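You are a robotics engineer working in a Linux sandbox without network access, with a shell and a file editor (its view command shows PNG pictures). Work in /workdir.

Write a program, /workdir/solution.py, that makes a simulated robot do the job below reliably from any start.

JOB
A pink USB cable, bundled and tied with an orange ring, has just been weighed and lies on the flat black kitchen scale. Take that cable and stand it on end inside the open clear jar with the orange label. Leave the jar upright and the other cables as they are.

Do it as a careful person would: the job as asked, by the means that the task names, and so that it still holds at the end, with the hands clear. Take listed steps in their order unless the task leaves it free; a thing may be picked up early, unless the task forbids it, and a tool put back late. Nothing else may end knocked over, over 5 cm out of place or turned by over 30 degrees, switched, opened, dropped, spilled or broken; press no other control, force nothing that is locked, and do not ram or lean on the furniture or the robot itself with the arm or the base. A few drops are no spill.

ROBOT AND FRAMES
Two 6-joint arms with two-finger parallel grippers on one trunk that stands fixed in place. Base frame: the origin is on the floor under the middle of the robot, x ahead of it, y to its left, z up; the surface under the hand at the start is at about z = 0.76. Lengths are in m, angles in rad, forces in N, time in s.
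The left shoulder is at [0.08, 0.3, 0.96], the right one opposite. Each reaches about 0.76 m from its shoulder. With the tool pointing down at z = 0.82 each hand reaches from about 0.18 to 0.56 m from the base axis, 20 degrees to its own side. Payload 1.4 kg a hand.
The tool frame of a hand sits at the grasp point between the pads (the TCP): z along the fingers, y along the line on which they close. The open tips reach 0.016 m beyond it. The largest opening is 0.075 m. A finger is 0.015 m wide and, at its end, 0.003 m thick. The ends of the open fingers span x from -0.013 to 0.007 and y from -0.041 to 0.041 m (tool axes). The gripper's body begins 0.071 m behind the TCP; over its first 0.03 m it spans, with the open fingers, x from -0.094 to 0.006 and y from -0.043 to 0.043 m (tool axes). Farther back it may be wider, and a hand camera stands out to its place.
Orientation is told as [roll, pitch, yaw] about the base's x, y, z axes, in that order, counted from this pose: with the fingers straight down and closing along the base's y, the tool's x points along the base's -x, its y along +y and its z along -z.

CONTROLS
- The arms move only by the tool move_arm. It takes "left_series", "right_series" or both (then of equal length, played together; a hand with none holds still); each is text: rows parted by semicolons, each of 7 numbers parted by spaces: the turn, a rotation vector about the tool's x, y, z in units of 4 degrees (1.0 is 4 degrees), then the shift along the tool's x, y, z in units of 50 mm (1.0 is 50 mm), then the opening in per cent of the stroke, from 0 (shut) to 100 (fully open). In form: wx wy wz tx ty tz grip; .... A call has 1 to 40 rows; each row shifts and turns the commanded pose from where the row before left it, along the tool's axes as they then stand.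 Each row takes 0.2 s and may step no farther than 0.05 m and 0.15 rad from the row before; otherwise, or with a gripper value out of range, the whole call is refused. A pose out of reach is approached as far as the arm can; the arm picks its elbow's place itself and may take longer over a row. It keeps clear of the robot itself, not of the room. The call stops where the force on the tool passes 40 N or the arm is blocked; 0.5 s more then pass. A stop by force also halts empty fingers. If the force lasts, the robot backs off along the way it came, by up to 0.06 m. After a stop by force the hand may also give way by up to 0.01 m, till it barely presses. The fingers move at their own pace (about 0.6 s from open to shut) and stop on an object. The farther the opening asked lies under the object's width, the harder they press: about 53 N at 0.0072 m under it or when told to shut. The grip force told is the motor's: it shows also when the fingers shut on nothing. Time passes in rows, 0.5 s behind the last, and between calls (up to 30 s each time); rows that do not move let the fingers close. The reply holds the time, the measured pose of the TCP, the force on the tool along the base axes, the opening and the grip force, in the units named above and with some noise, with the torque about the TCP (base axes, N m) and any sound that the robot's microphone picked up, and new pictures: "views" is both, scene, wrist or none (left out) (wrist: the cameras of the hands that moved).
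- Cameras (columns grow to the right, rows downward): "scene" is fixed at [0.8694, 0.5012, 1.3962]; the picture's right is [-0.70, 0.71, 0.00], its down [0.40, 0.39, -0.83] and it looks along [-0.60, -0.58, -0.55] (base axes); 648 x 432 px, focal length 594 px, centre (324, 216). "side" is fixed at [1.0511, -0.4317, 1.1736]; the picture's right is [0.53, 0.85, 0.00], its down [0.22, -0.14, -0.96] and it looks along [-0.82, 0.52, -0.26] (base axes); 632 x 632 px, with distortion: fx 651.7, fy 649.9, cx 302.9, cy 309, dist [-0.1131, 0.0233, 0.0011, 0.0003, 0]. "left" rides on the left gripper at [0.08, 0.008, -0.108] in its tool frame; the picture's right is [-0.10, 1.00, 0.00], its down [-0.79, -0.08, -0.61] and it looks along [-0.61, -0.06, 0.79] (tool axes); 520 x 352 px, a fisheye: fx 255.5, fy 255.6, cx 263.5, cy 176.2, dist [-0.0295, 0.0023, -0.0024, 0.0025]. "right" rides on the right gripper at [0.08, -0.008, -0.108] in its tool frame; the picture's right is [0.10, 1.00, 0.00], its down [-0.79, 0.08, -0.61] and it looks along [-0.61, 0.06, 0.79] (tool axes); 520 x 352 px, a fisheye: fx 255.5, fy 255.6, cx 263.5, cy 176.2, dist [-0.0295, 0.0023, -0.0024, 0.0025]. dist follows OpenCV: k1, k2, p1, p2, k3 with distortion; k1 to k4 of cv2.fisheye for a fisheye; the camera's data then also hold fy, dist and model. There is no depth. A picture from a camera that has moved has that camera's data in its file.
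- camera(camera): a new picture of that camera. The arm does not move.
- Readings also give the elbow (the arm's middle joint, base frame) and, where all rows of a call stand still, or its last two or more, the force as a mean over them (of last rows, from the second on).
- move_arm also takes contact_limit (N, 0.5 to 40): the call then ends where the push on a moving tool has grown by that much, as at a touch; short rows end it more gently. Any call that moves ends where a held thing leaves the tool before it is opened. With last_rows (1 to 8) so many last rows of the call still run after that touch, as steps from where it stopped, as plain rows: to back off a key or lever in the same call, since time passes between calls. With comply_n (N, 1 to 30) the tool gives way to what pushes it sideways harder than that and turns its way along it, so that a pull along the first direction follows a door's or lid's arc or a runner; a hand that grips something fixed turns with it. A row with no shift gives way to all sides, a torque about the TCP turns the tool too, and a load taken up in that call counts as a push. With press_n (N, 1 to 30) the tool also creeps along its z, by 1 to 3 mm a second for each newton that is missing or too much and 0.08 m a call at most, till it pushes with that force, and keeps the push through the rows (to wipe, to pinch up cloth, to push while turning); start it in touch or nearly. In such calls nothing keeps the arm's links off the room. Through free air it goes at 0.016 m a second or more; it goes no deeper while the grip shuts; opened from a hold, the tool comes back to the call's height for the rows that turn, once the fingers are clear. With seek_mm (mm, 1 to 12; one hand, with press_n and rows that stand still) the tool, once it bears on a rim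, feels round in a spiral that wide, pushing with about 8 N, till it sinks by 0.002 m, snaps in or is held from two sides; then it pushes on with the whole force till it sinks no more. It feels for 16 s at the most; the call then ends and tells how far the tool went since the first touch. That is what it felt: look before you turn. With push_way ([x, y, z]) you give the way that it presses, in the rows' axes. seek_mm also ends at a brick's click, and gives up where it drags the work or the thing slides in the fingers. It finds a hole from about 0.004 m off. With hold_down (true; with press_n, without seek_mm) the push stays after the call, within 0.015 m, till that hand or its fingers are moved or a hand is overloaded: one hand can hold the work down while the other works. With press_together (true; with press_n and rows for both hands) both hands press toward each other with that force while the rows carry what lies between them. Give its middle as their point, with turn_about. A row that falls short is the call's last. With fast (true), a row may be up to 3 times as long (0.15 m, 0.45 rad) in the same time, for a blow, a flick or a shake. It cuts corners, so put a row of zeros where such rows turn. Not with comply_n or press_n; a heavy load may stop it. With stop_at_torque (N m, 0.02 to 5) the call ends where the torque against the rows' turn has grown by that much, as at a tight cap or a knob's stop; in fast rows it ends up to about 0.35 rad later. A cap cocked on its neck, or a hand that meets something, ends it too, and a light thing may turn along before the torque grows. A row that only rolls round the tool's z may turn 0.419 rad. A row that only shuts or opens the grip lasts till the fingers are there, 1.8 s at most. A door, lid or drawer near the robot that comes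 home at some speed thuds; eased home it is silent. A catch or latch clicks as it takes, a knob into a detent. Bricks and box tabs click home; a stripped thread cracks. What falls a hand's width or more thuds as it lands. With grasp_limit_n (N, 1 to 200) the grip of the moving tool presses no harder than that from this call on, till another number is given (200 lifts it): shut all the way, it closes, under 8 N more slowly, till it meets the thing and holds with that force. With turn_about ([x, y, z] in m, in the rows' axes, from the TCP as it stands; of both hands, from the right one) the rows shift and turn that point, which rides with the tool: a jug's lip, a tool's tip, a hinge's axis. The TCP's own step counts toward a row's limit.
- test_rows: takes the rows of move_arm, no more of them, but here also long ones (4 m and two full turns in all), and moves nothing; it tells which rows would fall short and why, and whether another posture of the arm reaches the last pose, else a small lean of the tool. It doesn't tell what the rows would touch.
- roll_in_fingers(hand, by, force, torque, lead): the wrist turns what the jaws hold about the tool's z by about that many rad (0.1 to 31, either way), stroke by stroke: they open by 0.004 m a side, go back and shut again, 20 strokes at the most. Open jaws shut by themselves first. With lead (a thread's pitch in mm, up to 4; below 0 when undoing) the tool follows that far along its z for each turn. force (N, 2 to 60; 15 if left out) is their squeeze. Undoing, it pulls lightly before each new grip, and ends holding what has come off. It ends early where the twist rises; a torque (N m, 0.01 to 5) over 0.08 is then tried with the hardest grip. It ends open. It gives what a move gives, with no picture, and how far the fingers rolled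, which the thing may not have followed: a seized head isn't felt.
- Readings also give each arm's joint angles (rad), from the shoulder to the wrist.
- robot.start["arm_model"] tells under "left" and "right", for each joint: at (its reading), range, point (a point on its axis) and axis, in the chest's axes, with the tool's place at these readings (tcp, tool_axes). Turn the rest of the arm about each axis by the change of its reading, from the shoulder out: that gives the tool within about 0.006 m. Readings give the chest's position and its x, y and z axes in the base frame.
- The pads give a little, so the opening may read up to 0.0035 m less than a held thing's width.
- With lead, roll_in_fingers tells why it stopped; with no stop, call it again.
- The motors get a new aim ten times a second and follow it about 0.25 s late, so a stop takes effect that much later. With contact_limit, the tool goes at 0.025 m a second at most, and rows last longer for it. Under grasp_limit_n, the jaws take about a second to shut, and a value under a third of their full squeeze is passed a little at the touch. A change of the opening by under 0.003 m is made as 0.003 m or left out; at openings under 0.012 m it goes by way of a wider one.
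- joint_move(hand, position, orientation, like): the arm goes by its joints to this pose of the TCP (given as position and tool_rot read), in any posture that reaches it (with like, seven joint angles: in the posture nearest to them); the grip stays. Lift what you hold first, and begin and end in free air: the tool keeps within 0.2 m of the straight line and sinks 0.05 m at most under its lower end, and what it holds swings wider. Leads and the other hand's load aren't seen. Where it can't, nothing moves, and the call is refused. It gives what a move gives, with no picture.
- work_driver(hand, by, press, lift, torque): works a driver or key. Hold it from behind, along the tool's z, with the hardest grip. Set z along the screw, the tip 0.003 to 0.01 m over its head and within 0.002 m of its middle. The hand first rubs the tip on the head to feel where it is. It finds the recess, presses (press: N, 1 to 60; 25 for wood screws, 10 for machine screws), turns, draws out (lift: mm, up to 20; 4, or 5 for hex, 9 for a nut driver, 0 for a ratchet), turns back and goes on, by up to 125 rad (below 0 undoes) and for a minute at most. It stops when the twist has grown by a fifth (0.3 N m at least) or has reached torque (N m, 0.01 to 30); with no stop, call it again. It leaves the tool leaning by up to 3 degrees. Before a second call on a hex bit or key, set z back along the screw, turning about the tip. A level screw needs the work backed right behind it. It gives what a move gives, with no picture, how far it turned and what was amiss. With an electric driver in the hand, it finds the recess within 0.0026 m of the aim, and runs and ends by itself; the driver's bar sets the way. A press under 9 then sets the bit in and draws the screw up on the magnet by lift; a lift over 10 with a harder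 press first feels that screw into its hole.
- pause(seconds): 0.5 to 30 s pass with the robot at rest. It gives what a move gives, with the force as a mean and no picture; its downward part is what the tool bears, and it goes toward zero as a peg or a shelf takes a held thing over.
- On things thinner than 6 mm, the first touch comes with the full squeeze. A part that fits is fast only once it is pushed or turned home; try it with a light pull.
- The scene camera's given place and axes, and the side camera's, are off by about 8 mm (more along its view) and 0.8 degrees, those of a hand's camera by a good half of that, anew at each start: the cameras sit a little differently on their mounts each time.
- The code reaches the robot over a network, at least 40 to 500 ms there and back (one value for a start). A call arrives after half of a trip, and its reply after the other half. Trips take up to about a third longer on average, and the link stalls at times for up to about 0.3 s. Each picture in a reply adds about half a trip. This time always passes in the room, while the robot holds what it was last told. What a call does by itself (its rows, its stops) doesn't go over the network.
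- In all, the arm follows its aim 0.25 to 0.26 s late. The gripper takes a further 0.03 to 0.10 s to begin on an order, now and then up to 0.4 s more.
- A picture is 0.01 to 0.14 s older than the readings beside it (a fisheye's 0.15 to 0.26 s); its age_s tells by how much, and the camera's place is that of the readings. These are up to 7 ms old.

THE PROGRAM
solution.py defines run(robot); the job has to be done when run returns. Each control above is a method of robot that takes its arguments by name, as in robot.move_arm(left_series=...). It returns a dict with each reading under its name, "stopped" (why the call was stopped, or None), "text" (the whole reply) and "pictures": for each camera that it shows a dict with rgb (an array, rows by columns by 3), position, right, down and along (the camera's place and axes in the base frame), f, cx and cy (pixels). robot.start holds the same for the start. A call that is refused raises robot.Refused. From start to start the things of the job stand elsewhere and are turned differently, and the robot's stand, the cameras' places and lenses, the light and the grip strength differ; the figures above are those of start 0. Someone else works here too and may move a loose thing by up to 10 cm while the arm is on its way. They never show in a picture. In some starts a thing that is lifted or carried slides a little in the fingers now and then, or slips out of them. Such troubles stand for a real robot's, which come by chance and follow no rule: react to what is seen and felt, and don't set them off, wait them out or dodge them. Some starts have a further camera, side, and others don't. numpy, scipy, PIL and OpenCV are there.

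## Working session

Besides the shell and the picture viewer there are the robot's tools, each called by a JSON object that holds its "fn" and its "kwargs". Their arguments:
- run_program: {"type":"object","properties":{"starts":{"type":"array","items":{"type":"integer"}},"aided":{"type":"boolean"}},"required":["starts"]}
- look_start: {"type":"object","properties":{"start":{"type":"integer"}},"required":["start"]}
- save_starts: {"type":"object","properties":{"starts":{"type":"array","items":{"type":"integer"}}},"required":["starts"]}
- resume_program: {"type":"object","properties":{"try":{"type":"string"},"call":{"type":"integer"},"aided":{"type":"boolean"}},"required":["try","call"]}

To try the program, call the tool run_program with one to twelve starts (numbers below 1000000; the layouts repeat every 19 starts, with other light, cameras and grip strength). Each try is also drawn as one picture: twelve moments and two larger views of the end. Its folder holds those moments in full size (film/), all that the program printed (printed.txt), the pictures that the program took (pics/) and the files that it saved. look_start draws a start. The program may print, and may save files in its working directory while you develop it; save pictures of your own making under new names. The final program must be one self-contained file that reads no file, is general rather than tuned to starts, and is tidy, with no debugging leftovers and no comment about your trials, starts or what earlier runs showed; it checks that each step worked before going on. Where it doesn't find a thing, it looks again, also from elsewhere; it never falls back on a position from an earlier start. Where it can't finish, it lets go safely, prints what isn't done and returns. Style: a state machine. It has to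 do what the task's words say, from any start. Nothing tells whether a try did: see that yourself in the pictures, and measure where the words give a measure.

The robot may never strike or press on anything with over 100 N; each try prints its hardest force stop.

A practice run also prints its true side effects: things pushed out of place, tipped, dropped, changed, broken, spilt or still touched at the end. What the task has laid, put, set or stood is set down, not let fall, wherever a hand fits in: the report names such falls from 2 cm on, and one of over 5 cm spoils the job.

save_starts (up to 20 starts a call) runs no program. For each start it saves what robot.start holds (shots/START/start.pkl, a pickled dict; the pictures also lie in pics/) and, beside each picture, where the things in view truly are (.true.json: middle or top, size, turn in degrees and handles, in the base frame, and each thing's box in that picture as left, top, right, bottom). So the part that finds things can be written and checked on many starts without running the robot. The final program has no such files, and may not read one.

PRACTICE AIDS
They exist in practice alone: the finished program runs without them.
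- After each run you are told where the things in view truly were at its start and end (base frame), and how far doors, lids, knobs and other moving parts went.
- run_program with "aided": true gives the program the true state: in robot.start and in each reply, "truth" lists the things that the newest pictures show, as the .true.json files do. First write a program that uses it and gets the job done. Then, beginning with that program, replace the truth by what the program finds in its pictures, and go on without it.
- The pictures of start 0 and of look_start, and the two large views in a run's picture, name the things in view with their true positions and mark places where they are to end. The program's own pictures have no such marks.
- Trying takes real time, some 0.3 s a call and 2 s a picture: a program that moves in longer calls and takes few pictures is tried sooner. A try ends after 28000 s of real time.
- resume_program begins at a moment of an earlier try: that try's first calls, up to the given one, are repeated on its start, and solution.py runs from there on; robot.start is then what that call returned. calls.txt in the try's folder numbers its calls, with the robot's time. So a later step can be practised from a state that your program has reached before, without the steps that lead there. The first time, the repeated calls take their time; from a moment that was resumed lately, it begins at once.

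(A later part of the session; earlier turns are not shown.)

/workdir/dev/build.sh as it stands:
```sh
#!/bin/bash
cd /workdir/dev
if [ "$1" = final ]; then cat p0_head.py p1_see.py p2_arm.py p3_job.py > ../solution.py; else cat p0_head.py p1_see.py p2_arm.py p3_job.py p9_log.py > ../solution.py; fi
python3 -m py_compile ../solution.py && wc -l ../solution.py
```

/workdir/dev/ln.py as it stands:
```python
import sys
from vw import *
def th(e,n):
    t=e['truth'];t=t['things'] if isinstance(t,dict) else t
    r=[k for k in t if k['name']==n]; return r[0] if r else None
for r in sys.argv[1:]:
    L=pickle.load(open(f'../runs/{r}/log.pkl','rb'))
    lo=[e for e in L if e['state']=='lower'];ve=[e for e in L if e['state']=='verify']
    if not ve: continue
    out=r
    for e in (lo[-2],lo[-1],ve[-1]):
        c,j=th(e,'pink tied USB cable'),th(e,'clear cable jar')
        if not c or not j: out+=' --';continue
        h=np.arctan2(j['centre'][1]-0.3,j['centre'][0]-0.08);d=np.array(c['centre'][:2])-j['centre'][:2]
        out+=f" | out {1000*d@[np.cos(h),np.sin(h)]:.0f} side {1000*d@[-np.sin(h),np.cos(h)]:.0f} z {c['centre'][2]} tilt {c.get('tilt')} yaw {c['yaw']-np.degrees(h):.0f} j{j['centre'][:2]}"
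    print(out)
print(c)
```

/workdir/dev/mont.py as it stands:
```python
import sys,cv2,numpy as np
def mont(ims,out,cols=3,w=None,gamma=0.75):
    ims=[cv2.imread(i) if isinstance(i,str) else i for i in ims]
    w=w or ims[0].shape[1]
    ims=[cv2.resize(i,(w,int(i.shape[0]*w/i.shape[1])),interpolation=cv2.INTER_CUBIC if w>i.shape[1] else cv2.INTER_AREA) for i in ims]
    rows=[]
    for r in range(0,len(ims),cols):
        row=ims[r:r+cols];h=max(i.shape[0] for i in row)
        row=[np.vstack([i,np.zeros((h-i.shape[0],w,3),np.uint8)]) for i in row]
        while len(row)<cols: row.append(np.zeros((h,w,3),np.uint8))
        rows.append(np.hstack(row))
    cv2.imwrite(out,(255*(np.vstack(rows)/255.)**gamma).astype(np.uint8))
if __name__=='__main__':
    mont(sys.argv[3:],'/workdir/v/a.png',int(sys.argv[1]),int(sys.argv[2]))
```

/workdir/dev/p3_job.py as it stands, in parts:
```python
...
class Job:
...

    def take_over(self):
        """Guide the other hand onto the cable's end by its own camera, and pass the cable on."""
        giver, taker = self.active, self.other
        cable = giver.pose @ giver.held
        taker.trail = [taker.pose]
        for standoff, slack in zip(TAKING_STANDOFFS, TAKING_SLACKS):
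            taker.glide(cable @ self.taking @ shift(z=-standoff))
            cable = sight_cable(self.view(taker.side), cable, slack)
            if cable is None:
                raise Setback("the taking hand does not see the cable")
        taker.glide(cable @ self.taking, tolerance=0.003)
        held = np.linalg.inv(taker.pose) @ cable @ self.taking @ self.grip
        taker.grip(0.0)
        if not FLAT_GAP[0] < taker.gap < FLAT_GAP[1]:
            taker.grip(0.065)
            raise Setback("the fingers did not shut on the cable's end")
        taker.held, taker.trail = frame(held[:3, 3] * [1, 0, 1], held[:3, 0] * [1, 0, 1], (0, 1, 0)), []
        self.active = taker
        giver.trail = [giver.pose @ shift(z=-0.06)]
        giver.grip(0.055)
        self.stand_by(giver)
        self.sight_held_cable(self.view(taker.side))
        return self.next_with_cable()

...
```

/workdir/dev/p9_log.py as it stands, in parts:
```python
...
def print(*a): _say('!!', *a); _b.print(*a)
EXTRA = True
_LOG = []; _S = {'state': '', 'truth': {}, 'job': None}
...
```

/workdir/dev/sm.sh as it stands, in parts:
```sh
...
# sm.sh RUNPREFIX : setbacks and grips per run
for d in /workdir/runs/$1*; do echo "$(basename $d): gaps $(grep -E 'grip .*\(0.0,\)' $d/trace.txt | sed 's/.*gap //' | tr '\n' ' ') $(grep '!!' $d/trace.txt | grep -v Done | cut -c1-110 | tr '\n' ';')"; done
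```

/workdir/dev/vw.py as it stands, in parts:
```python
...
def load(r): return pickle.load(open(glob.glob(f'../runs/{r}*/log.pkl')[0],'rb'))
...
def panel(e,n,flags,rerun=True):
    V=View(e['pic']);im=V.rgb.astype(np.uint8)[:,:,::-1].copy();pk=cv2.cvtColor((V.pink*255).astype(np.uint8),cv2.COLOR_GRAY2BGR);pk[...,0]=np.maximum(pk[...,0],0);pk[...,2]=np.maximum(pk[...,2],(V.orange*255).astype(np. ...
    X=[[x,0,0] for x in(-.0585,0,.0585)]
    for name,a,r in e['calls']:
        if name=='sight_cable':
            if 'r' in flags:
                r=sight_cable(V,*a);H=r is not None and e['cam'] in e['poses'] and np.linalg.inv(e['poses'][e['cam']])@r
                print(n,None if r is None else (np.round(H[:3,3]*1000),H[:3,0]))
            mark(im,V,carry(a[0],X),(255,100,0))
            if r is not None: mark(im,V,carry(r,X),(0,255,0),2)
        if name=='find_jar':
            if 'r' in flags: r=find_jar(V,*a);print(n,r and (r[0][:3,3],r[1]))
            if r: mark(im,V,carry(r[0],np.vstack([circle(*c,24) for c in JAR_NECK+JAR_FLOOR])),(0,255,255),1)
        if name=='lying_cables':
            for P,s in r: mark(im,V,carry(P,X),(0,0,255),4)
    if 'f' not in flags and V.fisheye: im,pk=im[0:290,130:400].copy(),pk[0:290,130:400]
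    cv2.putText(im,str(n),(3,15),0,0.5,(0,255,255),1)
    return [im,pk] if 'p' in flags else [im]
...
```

{"fn": "run_program", "kwargs": {"starts": [10,18,19,20,21,22,23,24,25,26,27,28], "aided": true}}

```text
start 10: the program ran to its end; ended at 96 s after 71 calls; force stops 0; side effects: none; picture: runs/011_start10/film.png
truly, at the start (base frame, m): pink tied USB cable middle [0.567, -0.149, 0.785], turned -90.0 degrees; clear cable jar middle [0.527, 0.22, 0.828], turned -173.0 degrees; kitchen scale tare button middle [0.464, -0.205, 0.779], slid to -0.0 (shut 0.0, open 0.002); kitchen scale middle [0.55, -0.15, 0.769], turned -90.0 degrees; copper wool tip cleaner middle [0.72, 0.143, 0.776], turned -90.0 degrees; green small USB plug middle [0.687, -0.084, 0.764], turned -122.0 degrees; holder jaw middle [0.754, 0.218, 0.776], slid to -0.0 (shut 0.0, open 0.03); circuit board holder middle [0.755, 0.217, 0.769], turned -112.0 degrees; rosin dish middle [0.761, 0.273, 0.763], turned -90.0 degrees; glass dipping dish middle [0.75, -0.185, 0.77], turned -90.0 degrees; soldering iron cord middle [0.795, -0.319, 0.768]; loose orange rubber ring middle [0.757, -0.125, 0.761]; green wide USB plug middle [0.691, -0.005, 0.763], turned 114.0 degrees; copper wire spool middle [0.809, 0.364, 0.775], turned -90.0 degrees; green untied USB cable middle [0.739, -0.05, 0.764]
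truly, at the end (base frame, m): pink tied USB cable middle [0.546, 0.215, 0.821], turned 171.0 degrees; clear cable jar middle [0.527, 0.22, 0.828], turned -173.0 degrees; kitchen scale tare button middle [0.464, -0.205, 0.779], slid to -0.0 (shut 0.0, open 0.002); kitchen scale middle [0.55, -0.15, 0.769], turned -90.0 degrees
truly, parts that move: kitchen scale tare button slides from 0 (shut) to 2 (open) mm: -0 at the start, -0 to -0 on the way, -0 at the end; holder jaw slides from 0 (shut) to 30 (open) mm: -0 at the start, -0 to -0 on the way, -0 at the end; lamp shade turns from -25 (shut) to 35 (open) degrees: -0 at the start, -0 to -0 on the way, -0 at the end
Done: the cable stands in the jar.

start 18: the program ran to its end; ended at 128 s after 71 calls; force stops 0; side effects: none; picture: runs/011_start18/film.png
truly, at the start (base frame, m): pink tied USB cable middle [0.467, -0.099, 0.785], turned -90.0 degrees; clear cable jar middle [0.437, 0.16, 0.828], turned 98.0 degrees; kitchen scale tare button middle [0.364, -0.155, 0.779], slid to -0.0 (shut 0.0, open 0.002); kitchen scale middle [0.45, -0.1, 0.769], turned -90.0 degrees; copper wool tip cleaner middle [0.62, 0.193, 0.776], turned -90.0 degrees; holder jaw middle [0.654, 0.268, 0.776], slid to -0.0 (shut 0.0, open 0.03); circuit board holder middle [0.655, 0.267, 0.769], turned -112.0 degrees; rosin dish middle [0.661, 0.323, 0.763], turned -90.0 degrees; soldering iron cord middle [0.695, -0.269, 0.768]; glass dipping dish middle [0.65, -0.135, 0.77], turned -90.0 degrees; green wide USB plug middle [0.591, 0.045, 0.763], turned 114.0 degrees; copper wire spool middle [0.709, 0.414, 0.775], turned -90.0 degrees; green small USB plug middle [0.587, -0.034, 0.764], turned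 -122.0 degrees; loose orange rubber ring middle [0.657, -0.075, 0.761]; paste pot lid middle [0.751, 0.316, 0.784], turned -90.0 degrees; green solder spool middle [0.743, 0.26, 0.775], turned -110.0 degrees
truly, at the end (base frame, m): pink tied USB cable middle [0.423, 0.167, 0.82], turned 160.0 degrees; clear cable jar middle [0.437, 0.16, 0.828], turned 98.0 degrees; kitchen scale tare button middle [0.364, -0.155, 0.779], slid to -0.0 (shut 0.0, open 0.002); kitchen scale middle [0.45, -0.1, 0.769], turned -90.0 degrees; copper wool tip cleaner middle [0.62, 0.193, 0.776], turned -90.0 degrees; holder jaw middle [0.654, 0.268, 0.776], slid to -0.0 (shut 0.0, open 0.03); circuit board holder middle [0.655, 0.267, 0.769], turned -112.0 degrees; rosin dish middle [0.661, 0.323, 0.763], turned -90.0 degrees; glass dipping dish middle [0.65, -0.135, 0.77], turned -90.0 degrees; green wide USB plug middle [0.591, 0.045, 0.763], turned 114.0 degrees; soldering iron cord middle [0.695, -0.269, 0.768]; green small USB plug middle [0.587, -0.034, 0.764], turned -122.0 degrees; loose orange rubber ring middle [0.657, -0.075, 0.761]; copper wire spool middle [0.709, 0.414, 0.775], turned -90.0 degrees
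truly, parts that move: kitchen scale tare button slides from 0 (shut) to 2 (open) mm: -0 at the start, -0 to -0 on the way, -0 at the end; holder jaw slides from 0 (shut) to 30 (open) mm: -0 at the start, -0 to -0 on the way, -0 at the end; lamp shade turns from -25 (shut) to 35 (open) degrees: -0 at the start, -0 to -0 on the way, -0 at the end
Done: the cable stands in the jar.

start 19: the program ran to its end; ended at 102 s after 70 calls; force stops 0; side effects: none; picture: runs/011_start19/film.png
truly, at the start (base frame, m): pink tied USB cable middle [0.517, -0.149, 0.785], turned -90.0 degrees; clear cable jar middle [0.534, 0.206, 0.828], turned -128.0 degrees; kitchen scale tare button middle [0.414, -0.205, 0.779], slid to -0.0 (shut 0.0, open 0.002); kitchen scale middle [0.5, -0.15, 0.769], turned -90.0 degrees; copper wool tip cleaner middle [0.67, 0.143, 0.776], turned -90.0 degrees; holder jaw middle [0.704, 0.218, 0.776], slid to -0.0 (shut 0.0, open 0.03); circuit board holder middle [0.705, 0.217, 0.769], turned -112.0 degrees; rosin dish middle [0.711, 0.273, 0.763], turned -90.0 degrees; glass dipping dish middle [0.7, -0.185, 0.77], turned -90.0 degrees; green small USB plug middle [0.637, -0.084, 0.764], turned -122.0 degrees; soldering iron cord middle [0.745, -0.319, 0.768]; loose orange rubber ring middle [0.707, -0.125, 0.761]; copper wire spool middle [0.759, 0.364, 0.775], turned -90.0 degrees; green wide USB plug middle [0.641, -0.005, 0.763], turned 114.0 degrees; green untied USB cable middle [0.689, -0.05, 0.764]; paste pot lid middle [0.801, 0.266, 0.784], turned -90.0 degrees
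truly, at the end (base frame, m): pink tied USB cable middle [0.553, 0.202, 0.821], turned 170.0 degrees; clear cable jar middle [0.534, 0.206, 0.828], turned -128.0 degrees; kitchen scale tare button middle [0.414, -0.205, 0.779], slid to -0.0 (shut 0.0, open 0.002); kitchen scale middle [0.5, -0.15, 0.769], turned -90.0 degrees; copper wool tip cleaner middle [0.67, 0.143, 0.776], turned -90.0 degrees; holder jaw middle [0.704, 0.218, 0.776], slid to -0.0 (shut 0.0, open 0.03); circuit board holder middle [0.705, 0.217, 0.769], turned -112.0 degrees; green small USB plug middle [0.637, -0.084, 0.764], turned -122.0 degrees; rosin dish middle [0.711, 0.273, 0.763], turned -90.0 degrees; glass dipping dish middle [0.7, -0.185, 0.77], turned -90.0 degrees
truly, parts that move: kitchen scale tare button slides from 0 (shut) to 2 (open) mm: -0 at the start, -0 to -0 on the way, -0 at the end; holder jaw slides from 0 (shut) to 30 (open) mm: -0 at the start, -0 to -0 on the way, -0 at the end; lamp shade turns from -25 (shut) to 35 (open) degrees: -0 at the start, -0 to -0 on the way, -0 at the end; straight tweezers leaf turns from 0 (shut) to 3 (open) degrees: -0 at the start, -0 to -0 on the way, -0 at the end
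Done: the cable stands in the jar.

start 20: the program ran to its end; ended at 130 s after 73 calls; force stops 0; side effects: none; picture: runs/011_start20/film.png
truly, at the start (base frame, m): pink tied USB cable middle [0.517, -0.149, 0.785], turned -90.0 degrees; clear cable jar middle [0.464, 0.081, 0.828], turned -144.0 degrees; kitchen scale tare button middle [0.414, -0.205, 0.779], slid to -0.0 (shut 0.0, open 0.002); kitchen scale middle [0.5, -0.15, 0.769], turned -90.0 degrees; copper wool tip cleaner middle [0.67, 0.143, 0.776], turned -90.0 degrees; holder jaw middle [0.704, 0.218, 0.776], slid to -0.0 (shut 0.0, open 0.03); rosin dish middle [0.711, 0.273, 0.763], turned -90.0 degrees; circuit board holder middle [0.705, 0.217, 0.769], turned -112.0 degrees; glass dipping dish middle [0.7, -0.185, 0.77], turned -90.0 degrees; green small USB plug middle [0.637, -0.084, 0.764], turned -122.0 degrees; soldering iron cord middle [0.745, -0.319, 0.768]; loose orange rubber ring middle [0.707, -0.125, 0.761]; copper wire spool middle [0.759, 0.364, 0.775], turned -90.0 degrees; green wide USB plug middle [0.641, -0.005, 0.763], turned 114.0 degrees; green untied USB cable middle [0.689, -0.05, 0.764]; paste pot lid middle [0.801, 0.266, 0.784], turned -90.0 degrees
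truly, at the end (base frame, m): pink tied USB cable middle [0.48, 0.076, 0.821], turned 154.0 degrees; clear cable jar middle [0.464, 0.081, 0.828], turned -144.0 degrees; kitchen scale tare button middle [0.414, -0.205, 0.779], slid to -0.0 (shut 0.0, open 0.002); kitchen scale middle [0.5, -0.15, 0.769], turned -90.0 degrees; copper wool tip cleaner middle [0.67, 0.143, 0.776], turned -90.0 degrees; holder jaw middle [0.704, 0.218, 0.776], slid to -0.0 (shut 0.0, open 0.03); green small USB plug middle [0.637, -0.084, 0.764], turned -122.0 degrees; circuit board holder middle [0.705, 0.217, 0.769], turned -112.0 degrees; glass dipping dish middle [0.7, -0.185, 0.77], turned -90.0 degrees; rosin dish middle [0.711, 0.273, 0.763], turned -90.0 degrees
truly, parts that move: kitchen scale tare button slides from 0 (shut) to 2 (open) mm: -0 at the start, -0 to -0 on the way, -0 at the end; holder jaw slides from 0 (shut) to 30 (open) mm: -0 at the start, -0 to -0 on the way, -0 at the end
Done: the cable stands in the jar.

start 21: the program ran to its end; ended at 102 s after 72 calls; force stops 0; side effects: none; picture: runs/011_start21/film.png
truly, at the start (base frame, m): pink tied USB cable middle [0.567, -0.099, 0.785], turned -90.0 degrees; clear cable jar middle [0.501, 0.216, 0.828], turned 102.0 degrees; kitchen scale tare button middle [0.464, -0.155, 0.779], slid to -0.0 (shut 0.0, open 0.002); kitchen scale middle [0.55, -0.1, 0.769], turned -90.0 degrees; copper wool tip cleaner middle [0.72, 0.193, 0.776], turned -90.0 degrees; holder jaw middle [0.754, 0.268, 0.776], slid to -0.0 (shut 0.0, open 0.03); circuit board holder middle [0.755, 0.267, 0.769], turned -112.0 degrees; rosin dish middle [0.761, 0.323, 0.763], turned -90.0 degrees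; glass dipping dish middle [0.75, -0.135, 0.77], turned -90.0 degrees; green wide USB plug middle [0.691, 0.045, 0.763], turned 114.0 degrees; green small USB plug middle [0.687, -0.034, 0.764], turned -122.0 degrees; soldering iron cord middle [0.795, -0.269, 0.768]; copper wire spool middle [0.809, 0.414, 0.775], turned -90.0 degrees; loose orange rubber ring middle [0.757, -0.075, 0.761]
truly, at the end (base frame, m): pink tied USB cable middle [0.519, 0.216, 0.821], turned 170.0 degrees; clear cable jar middle [0.502, 0.216, 0.828], turned 102.0 degrees; kitchen scale tare button middle [0.464, -0.155, 0.779], slid to -0.0 (shut 0.0, open 0.002); kitchen scale middle [0.55, -0.1, 0.769], turned -90.0 degrees; copper wool tip cleaner middle [0.72, 0.193, 0.776], turned -90.0 degrees
truly, parts that move: kitchen scale tare button slides from 0 (shut) to 2 (open) mm: -0 at the start, -0 to -0 on the way, -0 at the end; holder jaw slides from 0 (shut) to 30 (open) mm: -0 at the start, -0 to -0 on the way, -0 at the end; lamp shade turns from -25 (shut) to 35 (open) degrees: -0 at the start, -0 to -0 on the way, -0 at the end
Done: the cable stands in the jar.

start 22: the program ran to its end; ended at 104 s after 69 calls; force stops 0; side effects: none; picture: runs/011_start22/film.png
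truly, at the start (base frame, m): pink tied USB cable middle [0.467, -0.099, 0.785], turned -90.0 degrees; clear cable jar middle [0.491, 0.106, 0.828], turned -162.0 degrees; kitchen scale tare button middle [0.364, -0.155, 0.779], slid to -0.0 (shut 0.0, open 0.002); kitchen scale middle [0.45, -0.1, 0.769], turned -90.0 degrees; copper wool tip cleaner middle [0.62, 0.193, 0.776], turned -90.0 degrees; holder jaw middle [0.654, 0.268, 0.776], slid to -0.0 (shut 0.0, open 0.03); circuit board holder middle [0.655, 0.267, 0.769], turned -112.0 degrees; rosin dish middle [0.661, 0.323, 0.763], turned -90.0 degrees; soldering iron cord middle [0.695, -0.269, 0.768]; glass dipping dish middle [0.65, -0.135, 0.77], turned -90.0 degrees; green wide USB plug middle [0.591, 0.045, 0.763], turned 114.0 degrees; green small USB plug middle [0.587, -0.034, 0.764], turned -122.0 degrees; copper wire spool middle [0.709, 0.414, 0.775], turned -90.0 degrees; loose orange rubber ring middle [0.657, -0.075, 0.761]; paste pot lid middle [0.751, 0.316, 0.784], turned -90.0 degrees; green solder spool middle [0.743, 0.26, 0.775], turned -110.0 degrees
truly, at the end (base frame, m): pink tied USB cable middle [0.474, 0.112, 0.82], turned 154.0 degrees; clear cable jar middle [0.491, 0.106, 0.828], turned -162.0 degrees; kitchen scale tare button middle [0.364, -0.155, 0.779], slid to -0.0 (shut 0.0, open 0.002); kitchen scale middle [0.45, -0.1, 0.769], turned -90.0 degrees; copper wool tip cleaner middle [0.62, 0.193, 0.776], turned -90.0 degrees; holder jaw middle [0.654, 0.268, 0.776], slid to -0.0 (shut 0.0, open 0.03); circuit board holder middle [0.655, 0.267, 0.769], turned -112.0 degrees; glass dipping dish middle [0.65, -0.135, 0.77], turned -90.0 degrees; rosin dish middle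 [0.661, 0.323, 0.763], turned -90.0 degrees; soldering iron cord middle [0.695, -0.269, 0.768]; green small USB plug middle [0.587, -0.034, 0.764], turned -122.0 degrees; green wide USB plug middle [0.591, 0.045, 0.763], turned 114.0 degrees; loose orange rubber ring middle [0.657, -0.075, 0.761]
truly, parts that move: kitchen scale tare button slides from 0 (shut) to 2 (open) mm: -0 at the start, -0 to -0 on the way, -0 at the end; holder jaw slides from 0 (shut) to 30 (open) mm: -0 at the start, -0 to -0 on the way, -0 at the end; lamp shade turns from -25 (shut) to 35 (open) degrees: -0 at the start, -0 to -0 on the way, -0 at the end
Done: the cable stands in the jar.

start 23: the program ran to its end; ended at 116 s after 71 calls; force stops 0; side effects: none; picture: runs/011_start23/film.png
truly, at the start (base frame, m): pink tied USB cable middle [0.517, -0.149, 0.785], turned -90.0 degrees; clear cable jar middle [0.455, 0.125, 0.828], turned 91.0 degrees; kitchen scale tare button middle [0.414, -0.205, 0.779], slid to -0.0 (shut 0.0, open 0.002); kitchen scale middle [0.5, -0.15, 0.769], turned -90.0 degrees; copper wool tip cleaner middle [0.67, 0.143, 0.776], turned -90.0 degrees; holder jaw middle [0.704, 0.218, 0.776], slid to -0.0 (shut 0.0, open 0.03); rosin dish middle [0.711, 0.273, 0.763], turned -90.0 degrees; circuit board holder middle [0.705, 0.217, 0.769], turned -112.0 degrees; glass dipping dish middle [0.7, -0.185, 0.77], turned -90.0 degrees; green small USB plug middle [0.637, -0.084, 0.764], turned -122.0 degrees; soldering iron cord middle [0.745, -0.319, 0.768]; loose orange rubber ring middle [0.707, -0.125, 0.761]; copper wire spool middle [0.759, 0.364, 0.775], turned -90.0 degrees; green wide USB plug middle [0.641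, -0.005, 0.763], turned 114.0 degrees; green untied USB cable middle [0.689, -0.05, 0.764]; paste pot lid middle [0.801, 0.266, 0.784], turned -90.0 degrees
truly, at the end (base frame, m): pink tied USB cable middle [0.442, 0.132, 0.822], turned -28.0 degrees; clear cable jar middle [0.455, 0.125, 0.828], turned 91.0 degrees; kitchen scale tare button middle [0.414, -0.205, 0.779], slid to -0.0 (shut 0.0, open 0.002); kitchen scale middle [0.5, -0.15, 0.769], turned -90.0 degrees; copper wool tip cleaner middle [0.67, 0.143, 0.776], turned -90.0 degrees; holder jaw middle [0.704, 0.218, 0.776], slid to -0.0 (shut 0.0, open 0.03); green small USB plug middle [0.637, -0.084, 0.764], turned -122.0 degrees; circuit board holder middle [0.705, 0.217, 0.769], turned -112.0 degrees; rosin dish middle [0.711, 0.273, 0.763], turned -90.0 degrees; glass dipping dish middle [0.7, -0.185, 0.77], turned -90.0 degrees
truly, parts that move: kitchen scale tare button slides from 0 (shut) to 2 (open) mm: -0 at the start, -0 to -0 on the way, -0 at the end; holder jaw slides from 0 (shut) to 30 (open) mm: -0 at the start, -0 to -0 on the way, -0 at the end; lamp shade turns from -25 (shut) to 35 (open) degrees: -0 at the start, -0 to -0 on the way, -0 at the end
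Done: the cable stands in the jar.

start 24: the program ran to its end; ended at 94 s after 68 calls; force stops 0; side effects: none; picture: runs/011_start24/film.png
truly, at the start (base frame, m): pink tied USB cable middle [0.517, -0.149, 0.785], turned -90.0 degrees; clear cable jar middle [0.485, 0.07, 0.828], turned -20.0 degrees; kitchen scale tare button middle [0.414, -0.205, 0.779], slid to -0.0 (shut 0.0, open 0.002); kitchen scale middle [0.5, -0.15, 0.769], turned -90.0 degrees; copper wool tip cleaner middle [0.67, 0.143, 0.776], turned -90.0 degrees; holder jaw middle [0.704, 0.218, 0.776], slid to -0.0 (shut 0.0, open 0.03); circuit board holder middle [0.705, 0.217, 0.769], turned -112.0 degrees; rosin dish middle [0.711, 0.273, 0.763], turned -90.0 degrees; glass dipping dish middle [0.7, -0.185, 0.77], turned -90.0 degrees; green small USB plug middle [0.637, -0.084, 0.764], turned -122.0 degrees; soldering iron cord middle [0.745, -0.319, 0.768]; loose orange rubber ring middle [0.707, -0.125, 0.761]; copper wire spool middle [0.759, 0.364, 0.775], turned -90.0 degrees; green wide USB plug middle [0.641, -0.005, 0.763], turned 114.0 degrees; green untied USB cable middle [0.689, -0.05, 0.764]; blue small USB plug middle [0.754, -0.125, 0.764], turned -112.0 degrees
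truly, at the end (base frame, m): pink tied USB cable middle [0.502, 0.061, 0.821], turned 150.0 degrees; clear cable jar middle [0.485, 0.07, 0.828], turned -20.0 degrees; kitchen scale tare button middle [0.414, -0.205, 0.779], slid to -0.0 (shut 0.0, open 0.002); kitchen scale middle [0.5, -0.15, 0.769], turned -90.0 degrees; copper wool tip cleaner middle [0.67, 0.143, 0.776], turned -90.0 degrees; green small USB plug middle [0.637, -0.084, 0.764], turned -122.0 degrees; holder jaw middle [0.704, 0.218, 0.776], slid to -0.0 (shut 0.0, open 0.03); glass dipping dish middle [0.7, -0.185, 0.77], turned -90.0 degrees; circuit board holder middle [0.705, 0.217, 0.769], turned -112.0 degrees; rosin dish middle [0.711, 0.273, 0.763], turned -90.0 degrees
truly, parts that move: kitchen scale tare button slides from 0 (shut) to 2 (open) mm: -0 at the start, -0 to -0 on the way, -0 at the end; holder jaw slides from 0 (shut) to 30 (open) mm: -0 at the start, -0 to -0 on the way, -0 at the end; lamp shade turns from -25 (shut) to 35 (open) degrees: -0 at the start, -0 to -0 on the way, -0 at the end
Done: the cable stands in the jar.

start 25: the program ran to its end; ended at 106 s after 71 calls; force stops 0; side effects: none; picture: runs/011_start25/film.png
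truly, at the start (base frame, m): pink tied USB cable middle [0.517, -0.149, 0.785], turned -90.0 degrees; clear cable jar middle [0.529, 0.198, 0.828], turned -89.0 degrees; kitchen scale tare button middle [0.414, -0.205, 0.779], slid to -0.0 (shut 0.0, open 0.002); kitchen scale middle [0.5, -0.15, 0.769], turned -90.0 degrees; copper wool tip cleaner middle [0.67, 0.143, 0.776], turned -90.0 degrees; holder jaw middle [0.704, 0.218, 0.776], slid to -0.0 (shut 0.0, open 0.03); rosin dish middle [0.711, 0.273, 0.763], turned -90.0 degrees; circuit board holder middle [0.705, 0.217, 0.769], turned -112.0 degrees; glass dipping dish middle [0.7, -0.185, 0.77], turned -90.0 degrees; green small USB plug middle [0.637, -0.084, 0.764], turned -122.0 degrees; soldering iron cord middle [0.745, -0.319, 0.768]; loose orange rubber ring middle [0.707, -0.125, 0.761]; copper wire spool middle [0.759, 0.364, 0.775], turned -90.0 degrees; green wide USB plug middle [0.641, -0.005, 0.763], turned 114.0 degrees; green untied USB cable middle [0.689, -0.05, 0.764]; paste pot lid middle [0.801, 0.266, 0.784], turned -90.0 degrees
truly, at the end (base frame, m): pink tied USB cable middle [0.549, 0.194, 0.821], turned 168.0 degrees; clear cable jar middle [0.53, 0.198, 0.828], turned -89.0 degrees; kitchen scale tare button middle [0.414, -0.205, 0.779], slid to -0.0 (shut 0.0, open 0.002); kitchen scale middle [0.5, -0.15, 0.769], turned -90.0 degrees; copper wool tip cleaner middle [0.67, 0.143, 0.776], turned -90.0 degrees; holder jaw middle [0.704, 0.218, 0.776], slid to -0.0 (shut 0.0, open 0.03); green small USB plug middle [0.637, -0.084, 0.764], turned -122.0 degrees; circuit board holder middle [0.705, 0.217, 0.769], turned -112.0 degrees; rosin dish middle [0.711, 0.273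, 0.763], turned -90.0 degrees; glass dipping dish middle [0.7, -0.185, 0.77], turned -90.0 degrees
truly, parts that move: kitchen scale tare button slides from 0 (shut) to 2 (open) mm: -0 at the start, -0 to -0 on the way, -0 at the end; holder jaw slides from 0 (shut) to 30 (open) mm: -0 at the start, -0 to -0 on the way, -0 at the end; lamp shade turns from -25 (shut) to 35 (open) degrees: -0 at the start, -0 to -0 on the way, -0 at the end
Done: the cable stands in the jar.

start 26: the program ran to its end; ended at 117 s after 71 calls; force stops 0; side effects: none; picture: runs/011_start26/film.png
truly, at the start (base frame, m): pink tied USB cable middle [0.517, -0.199, 0.785], turned -90.0 degrees; clear cable jar middle [0.429, 0.026, 0.828], turned 82.0 degrees; kitchen scale tare button middle [0.414, -0.255, 0.779], slid to -0.0 (shut 0.0, open 0.002); kitchen scale middle [0.5, -0.2, 0.769], turned -90.0 degrees; green small USB plug middle [0.637, -0.134, 0.764], turned -122.0 degrees; glass dipping dish middle [0.7, -0.235, 0.77], turned -90.0 degrees; rosin dish middle [0.711, 0.223, 0.763], turned -90.0 degrees; holder jaw middle [0.704, 0.168, 0.776], slid to -0.0 (shut 0.0, open 0.03); circuit board holder middle [0.705, 0.167, 0.769], turned -112.0 degrees; loose orange rubber ring middle [0.707, -0.175, 0.761]; copper wool tip cleaner middle [0.67, 0.093, 0.776], turned -90.0 degrees; green wide USB plug middle [0.641, -0.055, 0.763], turned 114.0 degrees; soldering iron cord middle [0.745, -0.369, 0.768]; green untied USB cable middle [0.689, -0.1, 0.764]; copper wire spool middle [0.759, 0.314, 0.775], turned -90.0 degrees; blue small USB plug middle [0.754, -0.175, 0.764], turned -112.0 degrees
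truly, at the end (base frame, m): pink tied USB cable middle [0.441, 0.015, 0.821], turned 143.0 degrees; clear cable jar middle [0.429, 0.026, 0.828], turned 82.0 degrees; kitchen scale tare button middle [0.414, -0.255, 0.779], slid to -0.0 (shut 0.0, open 0.002); kitchen scale middle [0.5, -0.2, 0.769], turned -90.0 degrees; green small USB plug middle [0.637, -0.134, 0.764], turned -122.0 degrees; glass dipping dish middle [0.7, -0.235, 0.77], turned -90.0 degrees; green wide USB plug middle [0.641, -0.055, 0.763], turned 114.0 degrees; loose orange rubber ring middle [0.707, -0.175, 0.761]; holder jaw middle [0.704, 0.168, 0.776], slid to -0.0 (shut 0.0, open 0.03); copper wool tip cleaner middle [0.67, 0.093, 0.776], turned -90.0 degrees; rosin dish middle [0.711, 0.223, 0.763], turned -90.0 degrees; circuit board holder middle [0.705, 0.167, 0.769], turned -112.0 degrees
truly, parts that move: kitchen scale tare button slides from 0 (shut) to 2 (open) mm: -0 at the start, -0 to -0 on the way, -0 at the end; holder jaw slides from 0 (shut) to 30 (open) mm: -0 at the start, -0 to -0 on the way, -0 at the end
Done: the cable stands in the jar.

start 27: the program ran to its end; ended at 105 s after 76 calls; force stops 0; side effects: none; picture: runs/011_start27/film.png
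truly, at the start (base frame, m): pink tied USB cable middle [0.517, -0.149, 0.785], turned -90.0 degrees; clear cable jar middle [0.46, 0.197, 0.828], turned -113.0 degrees; kitchen scale tare button middle [0.414, -0.205, 0.779], slid to -0.0 (shut 0.0, open 0.002); kitchen scale middle [0.5, -0.15, 0.769], turned -90.0 degrees; copper wool tip cleaner middle [0.67, 0.143, 0.776], turned -90.0 degrees; holder jaw middle [0.704, 0.218, 0.776], slid to -0.0 (shut 0.0, open 0.03); circuit board holder middle [0.705, 0.217, 0.769], turned -112.0 degrees; rosin dish middle [0.711, 0.273, 0.763], turned -90.0 degrees; glass dipping dish middle [0.7, -0.185, 0.77], turned -90.0 degrees; green small USB plug middle [0.637, -0.084, 0.764], turned -122.0 degrees; soldering iron cord middle [0.745, -0.319, 0.768]; copper wire spool middle [0.759, 0.364, 0.775], turned -90.0 degrees; green wide USB plug middle [0.641, -0.005, 0.763], turned 114.0 degrees; green untied USB cable middle [0.689, -0.05, 0.764]; blue small USB plug middle [0.754, -0.125, 0.764], turned -112.0 degrees; paste pot lid middle [0.801, 0.266, 0.784], turned -90.0 degrees
truly, at the end (base frame, m): pink tied USB cable middle [0.478, 0.191, 0.821], turned 165.0 degrees; clear cable jar middle [0.46, 0.197, 0.828], turned -113.0 degrees; kitchen scale tare button middle [0.414, -0.205, 0.779], slid to -0.0 (shut 0.0, open 0.002); kitchen scale middle [0.5, -0.15, 0.769], turned -90.0 degrees; copper wool tip cleaner middle [0.67, 0.143, 0.776], turned -90.0 degrees; green small USB plug middle [0.637, -0.084, 0.764], turned -122.0 degrees; holder jaw middle [0.704, 0.218, 0.776], slid to -0.0 (shut 0.0, open 0.03); glass dipping dish middle [0.7, -0.185, 0.77], turned -90.0 degrees; circuit board holder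 middle [0.705, 0.217, 0.769], turned -112.0 degrees; rosin dish middle [0.711, 0.273, 0.763], turned -90.0 degrees
truly, parts that move: kitchen scale tare button slides from 0 (shut) to 2 (open) mm: -0 at the start, -0 to -0 on the way, -0 at the end; holder jaw slides from 0 (shut) to 30 (open) mm: -0 at the start, -0 to -0 on the way, -0 at the end; lamp shade turns from -25 (shut) to 35 (open) degrees: -0 at the start, -0 to -0 on the way, -0 at the end
Done: the cable stands in the jar.

start 28: the program ran to its end; ended at 93 s after 67 calls; force stops 0; side effects: none; picture: runs/011_start28/film.png
truly, at the start (base frame, m): pink tied USB cable middle [0.567, -0.149, 0.785], turned -90.0 degrees; clear cable jar middle [0.562, 0.04, 0.828], turned 65.0 degrees; kitchen scale tare button middle [0.464, -0.205, 0.779], slid to -0.0 (shut 0.0, open 0.002); kitchen scale middle [0.55, -0.15, 0.769], turned -90.0 degrees; copper wool tip cleaner middle [0.72, 0.143, 0.776], turned -90.0 degrees; holder jaw middle [0.754, 0.218, 0.776], slid to -0.0 (shut 0.0, open 0.03); circuit board holder middle [0.755, 0.217, 0.769], turned -112.0 degrees; green small USB plug middle [0.687, -0.084, 0.764], turned -122.0 degrees; rosin dish middle [0.761, 0.273, 0.763], turned -90.0 degrees; glass dipping dish middle [0.75, -0.185, 0.77], turned -90.0 degrees; soldering iron cord middle [0.795, -0.319, 0.768]; loose orange rubber ring middle [0.757, -0.125, 0.761]; copper wire spool middle [0.809, 0.364, 0.775], turned -90.0 degrees; green wide USB plug middle [0.691, -0.005, 0.763], turned 114.0 degrees; green untied USB cable middle [0.739, -0.05, 0.764]
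truly, at the end (base frame, m): pink tied USB cable middle [0.579, 0.03, 0.821], turned 151.0 degrees; clear cable jar middle [0.562, 0.04, 0.828], turned 64.0 degrees; kitchen scale tare button middle [0.464, -0.205, 0.779], slid to -0.0 (shut 0.0, open 0.002); kitchen scale middle [0.55, -0.15, 0.769], turned -90.0 degrees
truly, parts that move: kitchen scale tare button slides from 0 (shut) to 2 (open) mm: -0 at the start, -0 to -0 on the way, -0 at the end; holder jaw slides from 0 (shut) to 30 (open) mm: -0 at the start, -0 to -0 on the way, -0 at the end
Done: the cable stands in the jar.
```

```bash
cd /workdir/dev && cat > an.py <<'E'
"""an.py PREFIX...: moves of things, slides, margins"""
import sys,re
from vw import *
def th(e,n):
    t=e['truth']
    if not t: return None
    t=t['things'] if isinstance(t,dict) else t
    r=[k for k in t if k['name']==n]; return r[0] if r else None
for pre in sys.argv[1:]:
  for f in sorted(glob.glob(f'../runs/{pre}*/log.pkl')):
    L=pickle.load(open(f,'rb'));tr=open(f.replace('log.pkl','trace.txt')).read()
    out=f.split('/')[2]
    c0=[th(e,'pink tied USB cable') for e in L if e['state'] in('survey','reach','grasp')];c0=[c for c in c0 if c]
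    js=[th(e,'clear cable jar') for e in L];js=[j for j in js if j]
    if c0: out+=f" cmove {np.round(1000*(np.array(c0[-1]['centre'])-c0[0]['centre'])).astype(int)} jmove {np.round(1000*(np.array(js[-1]['centre'])-js[0]['centre']))[:2].astype(int)}"
    out+=' gaps '+' '.join(re.findall(r'grip .*\(0.0,\).* gap (\S+)',tr))
    hs=[]
    for e in L:
        for n,a,r in e['calls']:
            if n=='sight_cable' and e['state'] in('present','take_over','carry'):
                hs.append('None' if r is None else str(int(1000*np.linalg.norm(r[:3,3]-a[0][:3,3]))))
    out+=' moved '+','.join(hs)
    h=[np.linalg.inv(e['poses'][e['cam']])@r for e in L if e['state']=='carry' for n,a,r in e['calls'] if n=='sight_cable' and r is not None]
    if h: out+=f" held {np.round(h[-1][:3,3]*1000).astype(int)} {np.degrees(np.arcsin(h[-1][0,0])):.0f}d"
    sc=[r[1] for e in L if e['state'] in('carry','lower','verify') and e['cam'] in('left','right') for n,a,r in e['calls'] if n=='find_jar' and r]
    if sc: out+=f" jar>={min(sc):.2f}"
    lc=[[round(s,2) for p,s in r] for e in L if e['state']=='reach' for n,a,r in e['calls'] if n=='lying_cables']
    out+=f" lc {lc} sh {[round(float(r),2) for e in L for n,a,r in e['calls'] if n=='standing_share']}"
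    print(out,'; '.join(x[:90] for x in re.findall(r'!! (.*)',tr) if not x.startswith('Done')))
E
python3 an.py 010 011 | cut -c1-230; cd ../runs; R=$(ls -d 011_*); cd ../dev; python3 ln.py $R | sed 's/tilt [0-9]* //g; s/ j\[[^]]*\]//g'
```

```text
010_start10 cmove [0 0 0] jmove [0 0] gaps 0.0229 0.0124 moved 3,32,0,2,1,1,0,0,0,0,0,0,0,0,0,0 held [14  3 42] 24d lc [[1.06]] sh [] CARRY: the hand's camera does not show the jar; CARRY: the hand's camera does not show the jar; 
010_start11 cmove [0 0 0] jmove [0 2] gaps 0.0253 0.0127 moved 3,12,3,1,2,2,1 held [19  0 36] 26d jar>=0.55 lc [[1.06]] sh [0.99] 
010_start12 cmove [0 0 0] jmove [0 0] gaps 0.0224 0.0125 moved 6,13,1,2,6,2,1 held [18 -8 40] 22d jar>=0.56 lc [[1.05]] sh [0.99] 
010_start13 cmove [0 0 0] jmove [0 0] gaps 0.0245 0.0129 moved 3,18,7,1,3,1,1 held [18  3 41] 22d jar>=0.55 lc [[1.05]] sh [0.99] 
010_start14 cmove [0 0 0] jmove [1 0] gaps 0.0211 0.0127 moved 3,15,4,3,3,1,1 held [21  3 39] 24d jar>=0.56 lc [[1.05]] sh [0.98] 
010_start15 cmove [0 0 0] jmove [-6 -1] gaps 0.0234 0.0125 moved 2,21,1,0,4,1,1 held [17 -5 39] 22d jar>=0.59 lc [[1.06]] sh [0.98] 
010_start16 cmove [0 0 0] jmove [0 0] gaps 0.02 0.0125 moved 1,6,1,1,2,0,0 held [16 -1 36] 24d jar>=0.63 lc [[1.06]] sh [1.0] 
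010_start3 cmove [0 0 0] jmove [-1 -2] gaps 0.0207 0.0129 moved 3,20,3,2,3,1,0,0,0 held [19 -3 39] 22d jar>=0.62 lc [[1.07]] sh [0.99] CARRY: the hand's camera does not show the jar; CARRY: the hand's camera does not show the jar
010_start4 cmove [0 0 0] jmove [-1 -1] gaps 0.0195 0.0125 moved 3,9,3,0,1,0,0 held [18  1 36] 25d jar>=0.56 lc [[1.07]] sh [0.92] 
010_start5 cmove [0 0 0] jmove [0 0] gaps 0.0213 0.0125 moved 3,11,1,1,3,0,1 held [19 -2 36] 25d jar>=0.61 lc [[1.06]] sh [0.99] 
010_start6 cmove [0 0 0] jmove [-2  0] gaps 0.021 0.0125 moved 3,12,3,1,3,0,0 held [18 -2 37] 24d jar>=0.60 lc [[1.07]] sh [1.0] 
010_start8 cmove [0 0 0] jmove [0 1] gaps 0.0198 0.0124 moved 3,13,0,0,2,1,0,0 held [17  4 36] 24d jar>=0.65 lc [[1.06]] sh [0.71] CARRY: the hand's camera does not show the jar
011_start10 cmove [0 0 0] jmove [0 0] gaps 0.023 0.0126 moved 4,29,5,2,0,1,0 held [16  2 38] 25d jar>=0.54 lc [[1.06]] sh [0.96] 
011_start18 cmove [0 0 0] jmove [0 0] gaps 0.0213 0.0125 moved 3,23,1,0,1,1,2 held [16  1 38] 21d jar>=0.64 lc [[1.07]] sh [0.93] 
011_start19 cmove [0 0 0] jmove [0 0] gaps 0.0208 0.0128 moved 3,26,1,0,3,1,1 held [22  0 38] 25d jar>=0.49 lc [[1.06]] sh [1.0] 
011_start20 cmove [0 0 0] jmove [0 0] gaps 0.0228 0.0124 moved 4,12,1,3,4,1,0 held [20  4 36] 24d jar>=0.52 lc [[1.02]] sh [1.0] 
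011_start21 cmove [0 0 0] jmove [1 0] gaps 0.0216 0.0126 moved 0,15,4,2,3,0,0 held [18 -2 37] 25d jar>=0.50 lc [[1.06]] sh [0.98] 
011_start22 cmove [0 0 0] jmove [0 0] gaps 0.0213 0.0126 moved 5,19,2,2,3,1,0 held [17 -3 37] 22d jar>=0.62 lc [[1.07]] sh [0.94] 
011_start23 cmove [0 0 0] jmove [0 0] gaps 0.0198 0.0125 moved 2,13,2,1,3,0,0 held [18 -2 35] 27d jar>=0.54 lc [[1.06]] sh [0.85] 
011_start24 cmove [0 0 0] jmove [0 0] gaps 0.0223 0.0126 moved 8,10,3,3,6,2,2 held [19 -6 39] 26d jar>=0.47 lc [[1.06]] sh [0.98] 
011_start25 cmove [0 0 0] jmove [1 0] gaps 0.0216 0.0124 moved 3,16,2,1,3,0,0 held [19 -2 37] 26d jar>=0.58 lc [[1.06]] sh [1.0] 
011_start26 cmove [0 0 0] jmove [0 0] gaps 0.0196 0.0126 moved 8,26,2,3,4,2,1 held [22 -2 41] 23d jar>=0.57 lc [[1.07]] sh [1.0] 
011_start27 cmove [0 0 0] jmove [0 0] gaps 0.0194 0.0125 moved 5,15,1,2,3,1,0 held [17  4 37] 25d jar>=0.61 lc [[1.06]] sh [1.0] 
011_start28 cmove [0 0 0] jmove [0 0] gaps 0.0195 0.0125 moved 4,16,1,3,2,3,3 held [20  3 41] 25d jar>=0.53 lc [[1.06]] sh [0.99] 
011_start10 | out 5 side -0 z 0.869 yaw -165 | out 6 side -1 z 0.822 yaw 190 | out 20 side -2 z 0.821 yaw 181
011_start18 | out -6 side 1 z 0.872 yaw 174 | out -1 side 2 z 0.821 yaw 172 | out -16 side 1 z 0.82 yaw 181
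011_start19 | out -6 side 3 z 0.873 yaw 3 | out -4 side -1 z 0.822 yaw 2 | out 19 side -0 z 0.821 yaw 182
011_start20 | out -8 side 1 z 0.877 yaw 6 | out -9 side 2 z 0.822 yaw 6 | out 16 side 4 z 0.821 yaw 184
011_start21 | out -8 side 3 z 0.879 yaw -2 | out -7 side 3 z 0.822 yaw 2 | out 17 side 3 z 0.821 yaw 181
011_start22 | out 1 side 0 z 0.867 yaw -6 | out 2 side -2 z 0.823 yaw 1 | out -18 side -2 z 0.82 yaw 179
011_start23 | out -6 side 1 z 0.878 yaw -2 | out -6 side 1 z 0.822 yaw -2 | out -15 side 1 z 0.822 yaw -3
011_start24 | out -1 side -0 z 0.877 yaw -16 | out 0 side 1 z 0.822 yaw -10 | out 19 side 1 z 0.821 yaw 180
011_start25 | out -2 side -1 z 0.875 yaw 2 | out -1 side 1 z 0.822 yaw 3 | out 19 side 0 z 0.821 yaw 181
011_start26 | out -6 side 1 z 0.868 yaw 196 | out -3 side -1 z 0.822 yaw 192 | out 16 side -1 z 0.821 yaw 181
011_start27 | out -1 side -0 z 0.87 yaw -3 | out -1 side -0 z 0.822 yaw -3 | out 19 side -1 z 0.821 yaw 180
011_start28 | out 5 side 1 z 0.867 yaw -16 | out 9 side -1 z 0.822 yaw -11 | out 20 side -1 z 0.821 yaw 179
{'name': 'pink tied USB cable', 'centre': [0.579, 0.03, 0.821], 'size': [0.117, 0.038, 0.013], 'yaw': 151.0, 'tilt': 90, 'foot_top_z': [0.761, 0.881]}
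```

View /workdir/runs/011_start20/film.png

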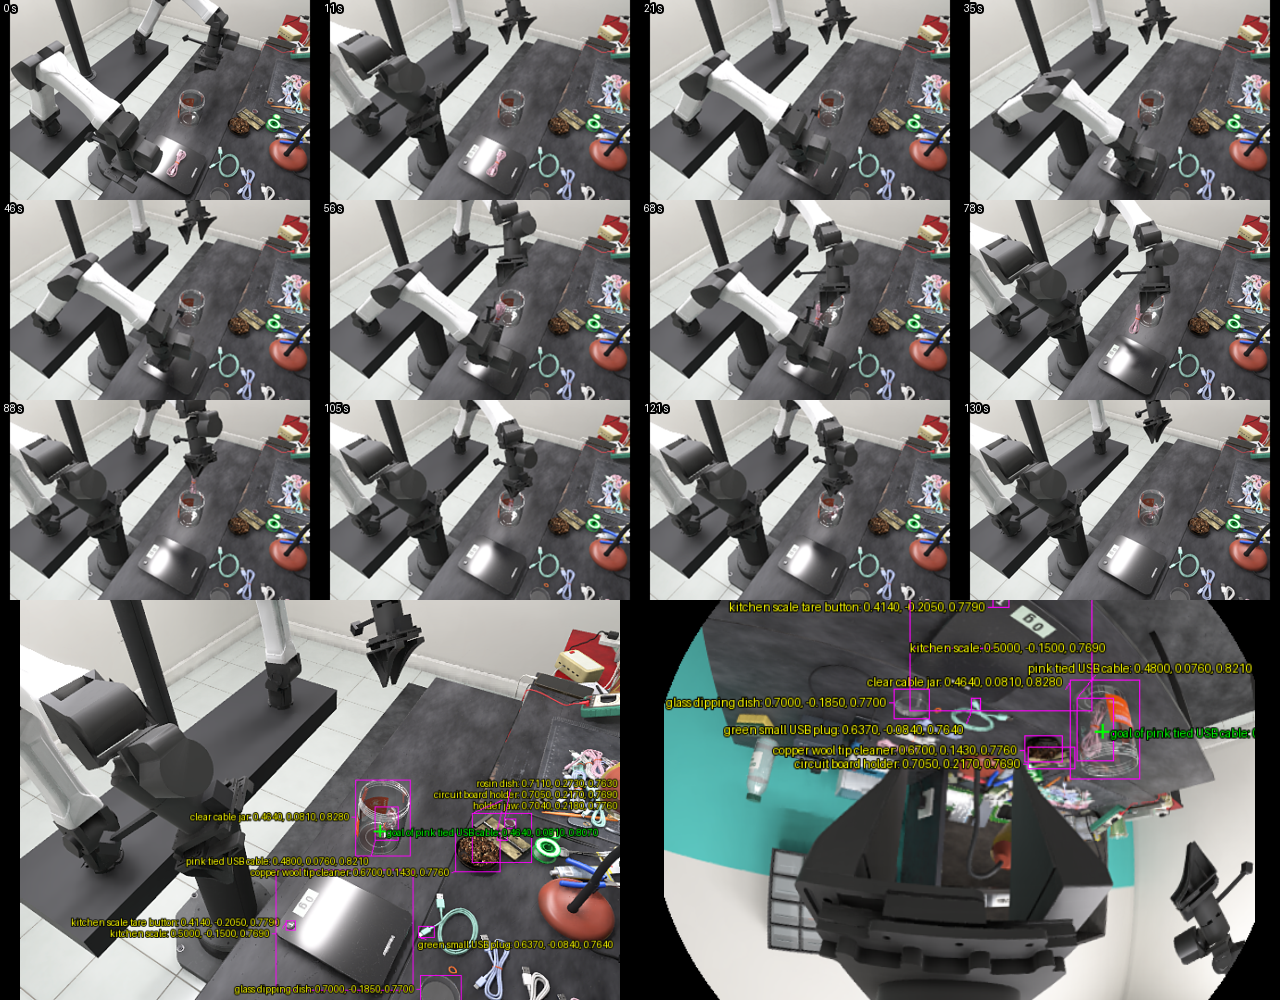

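```bash
cd /workdir/dev && sed -i 's/^EXTRA = True/EXTRA = False/' p9_log.py && ./build.sh
```

```text
1157 ../solution.py
```

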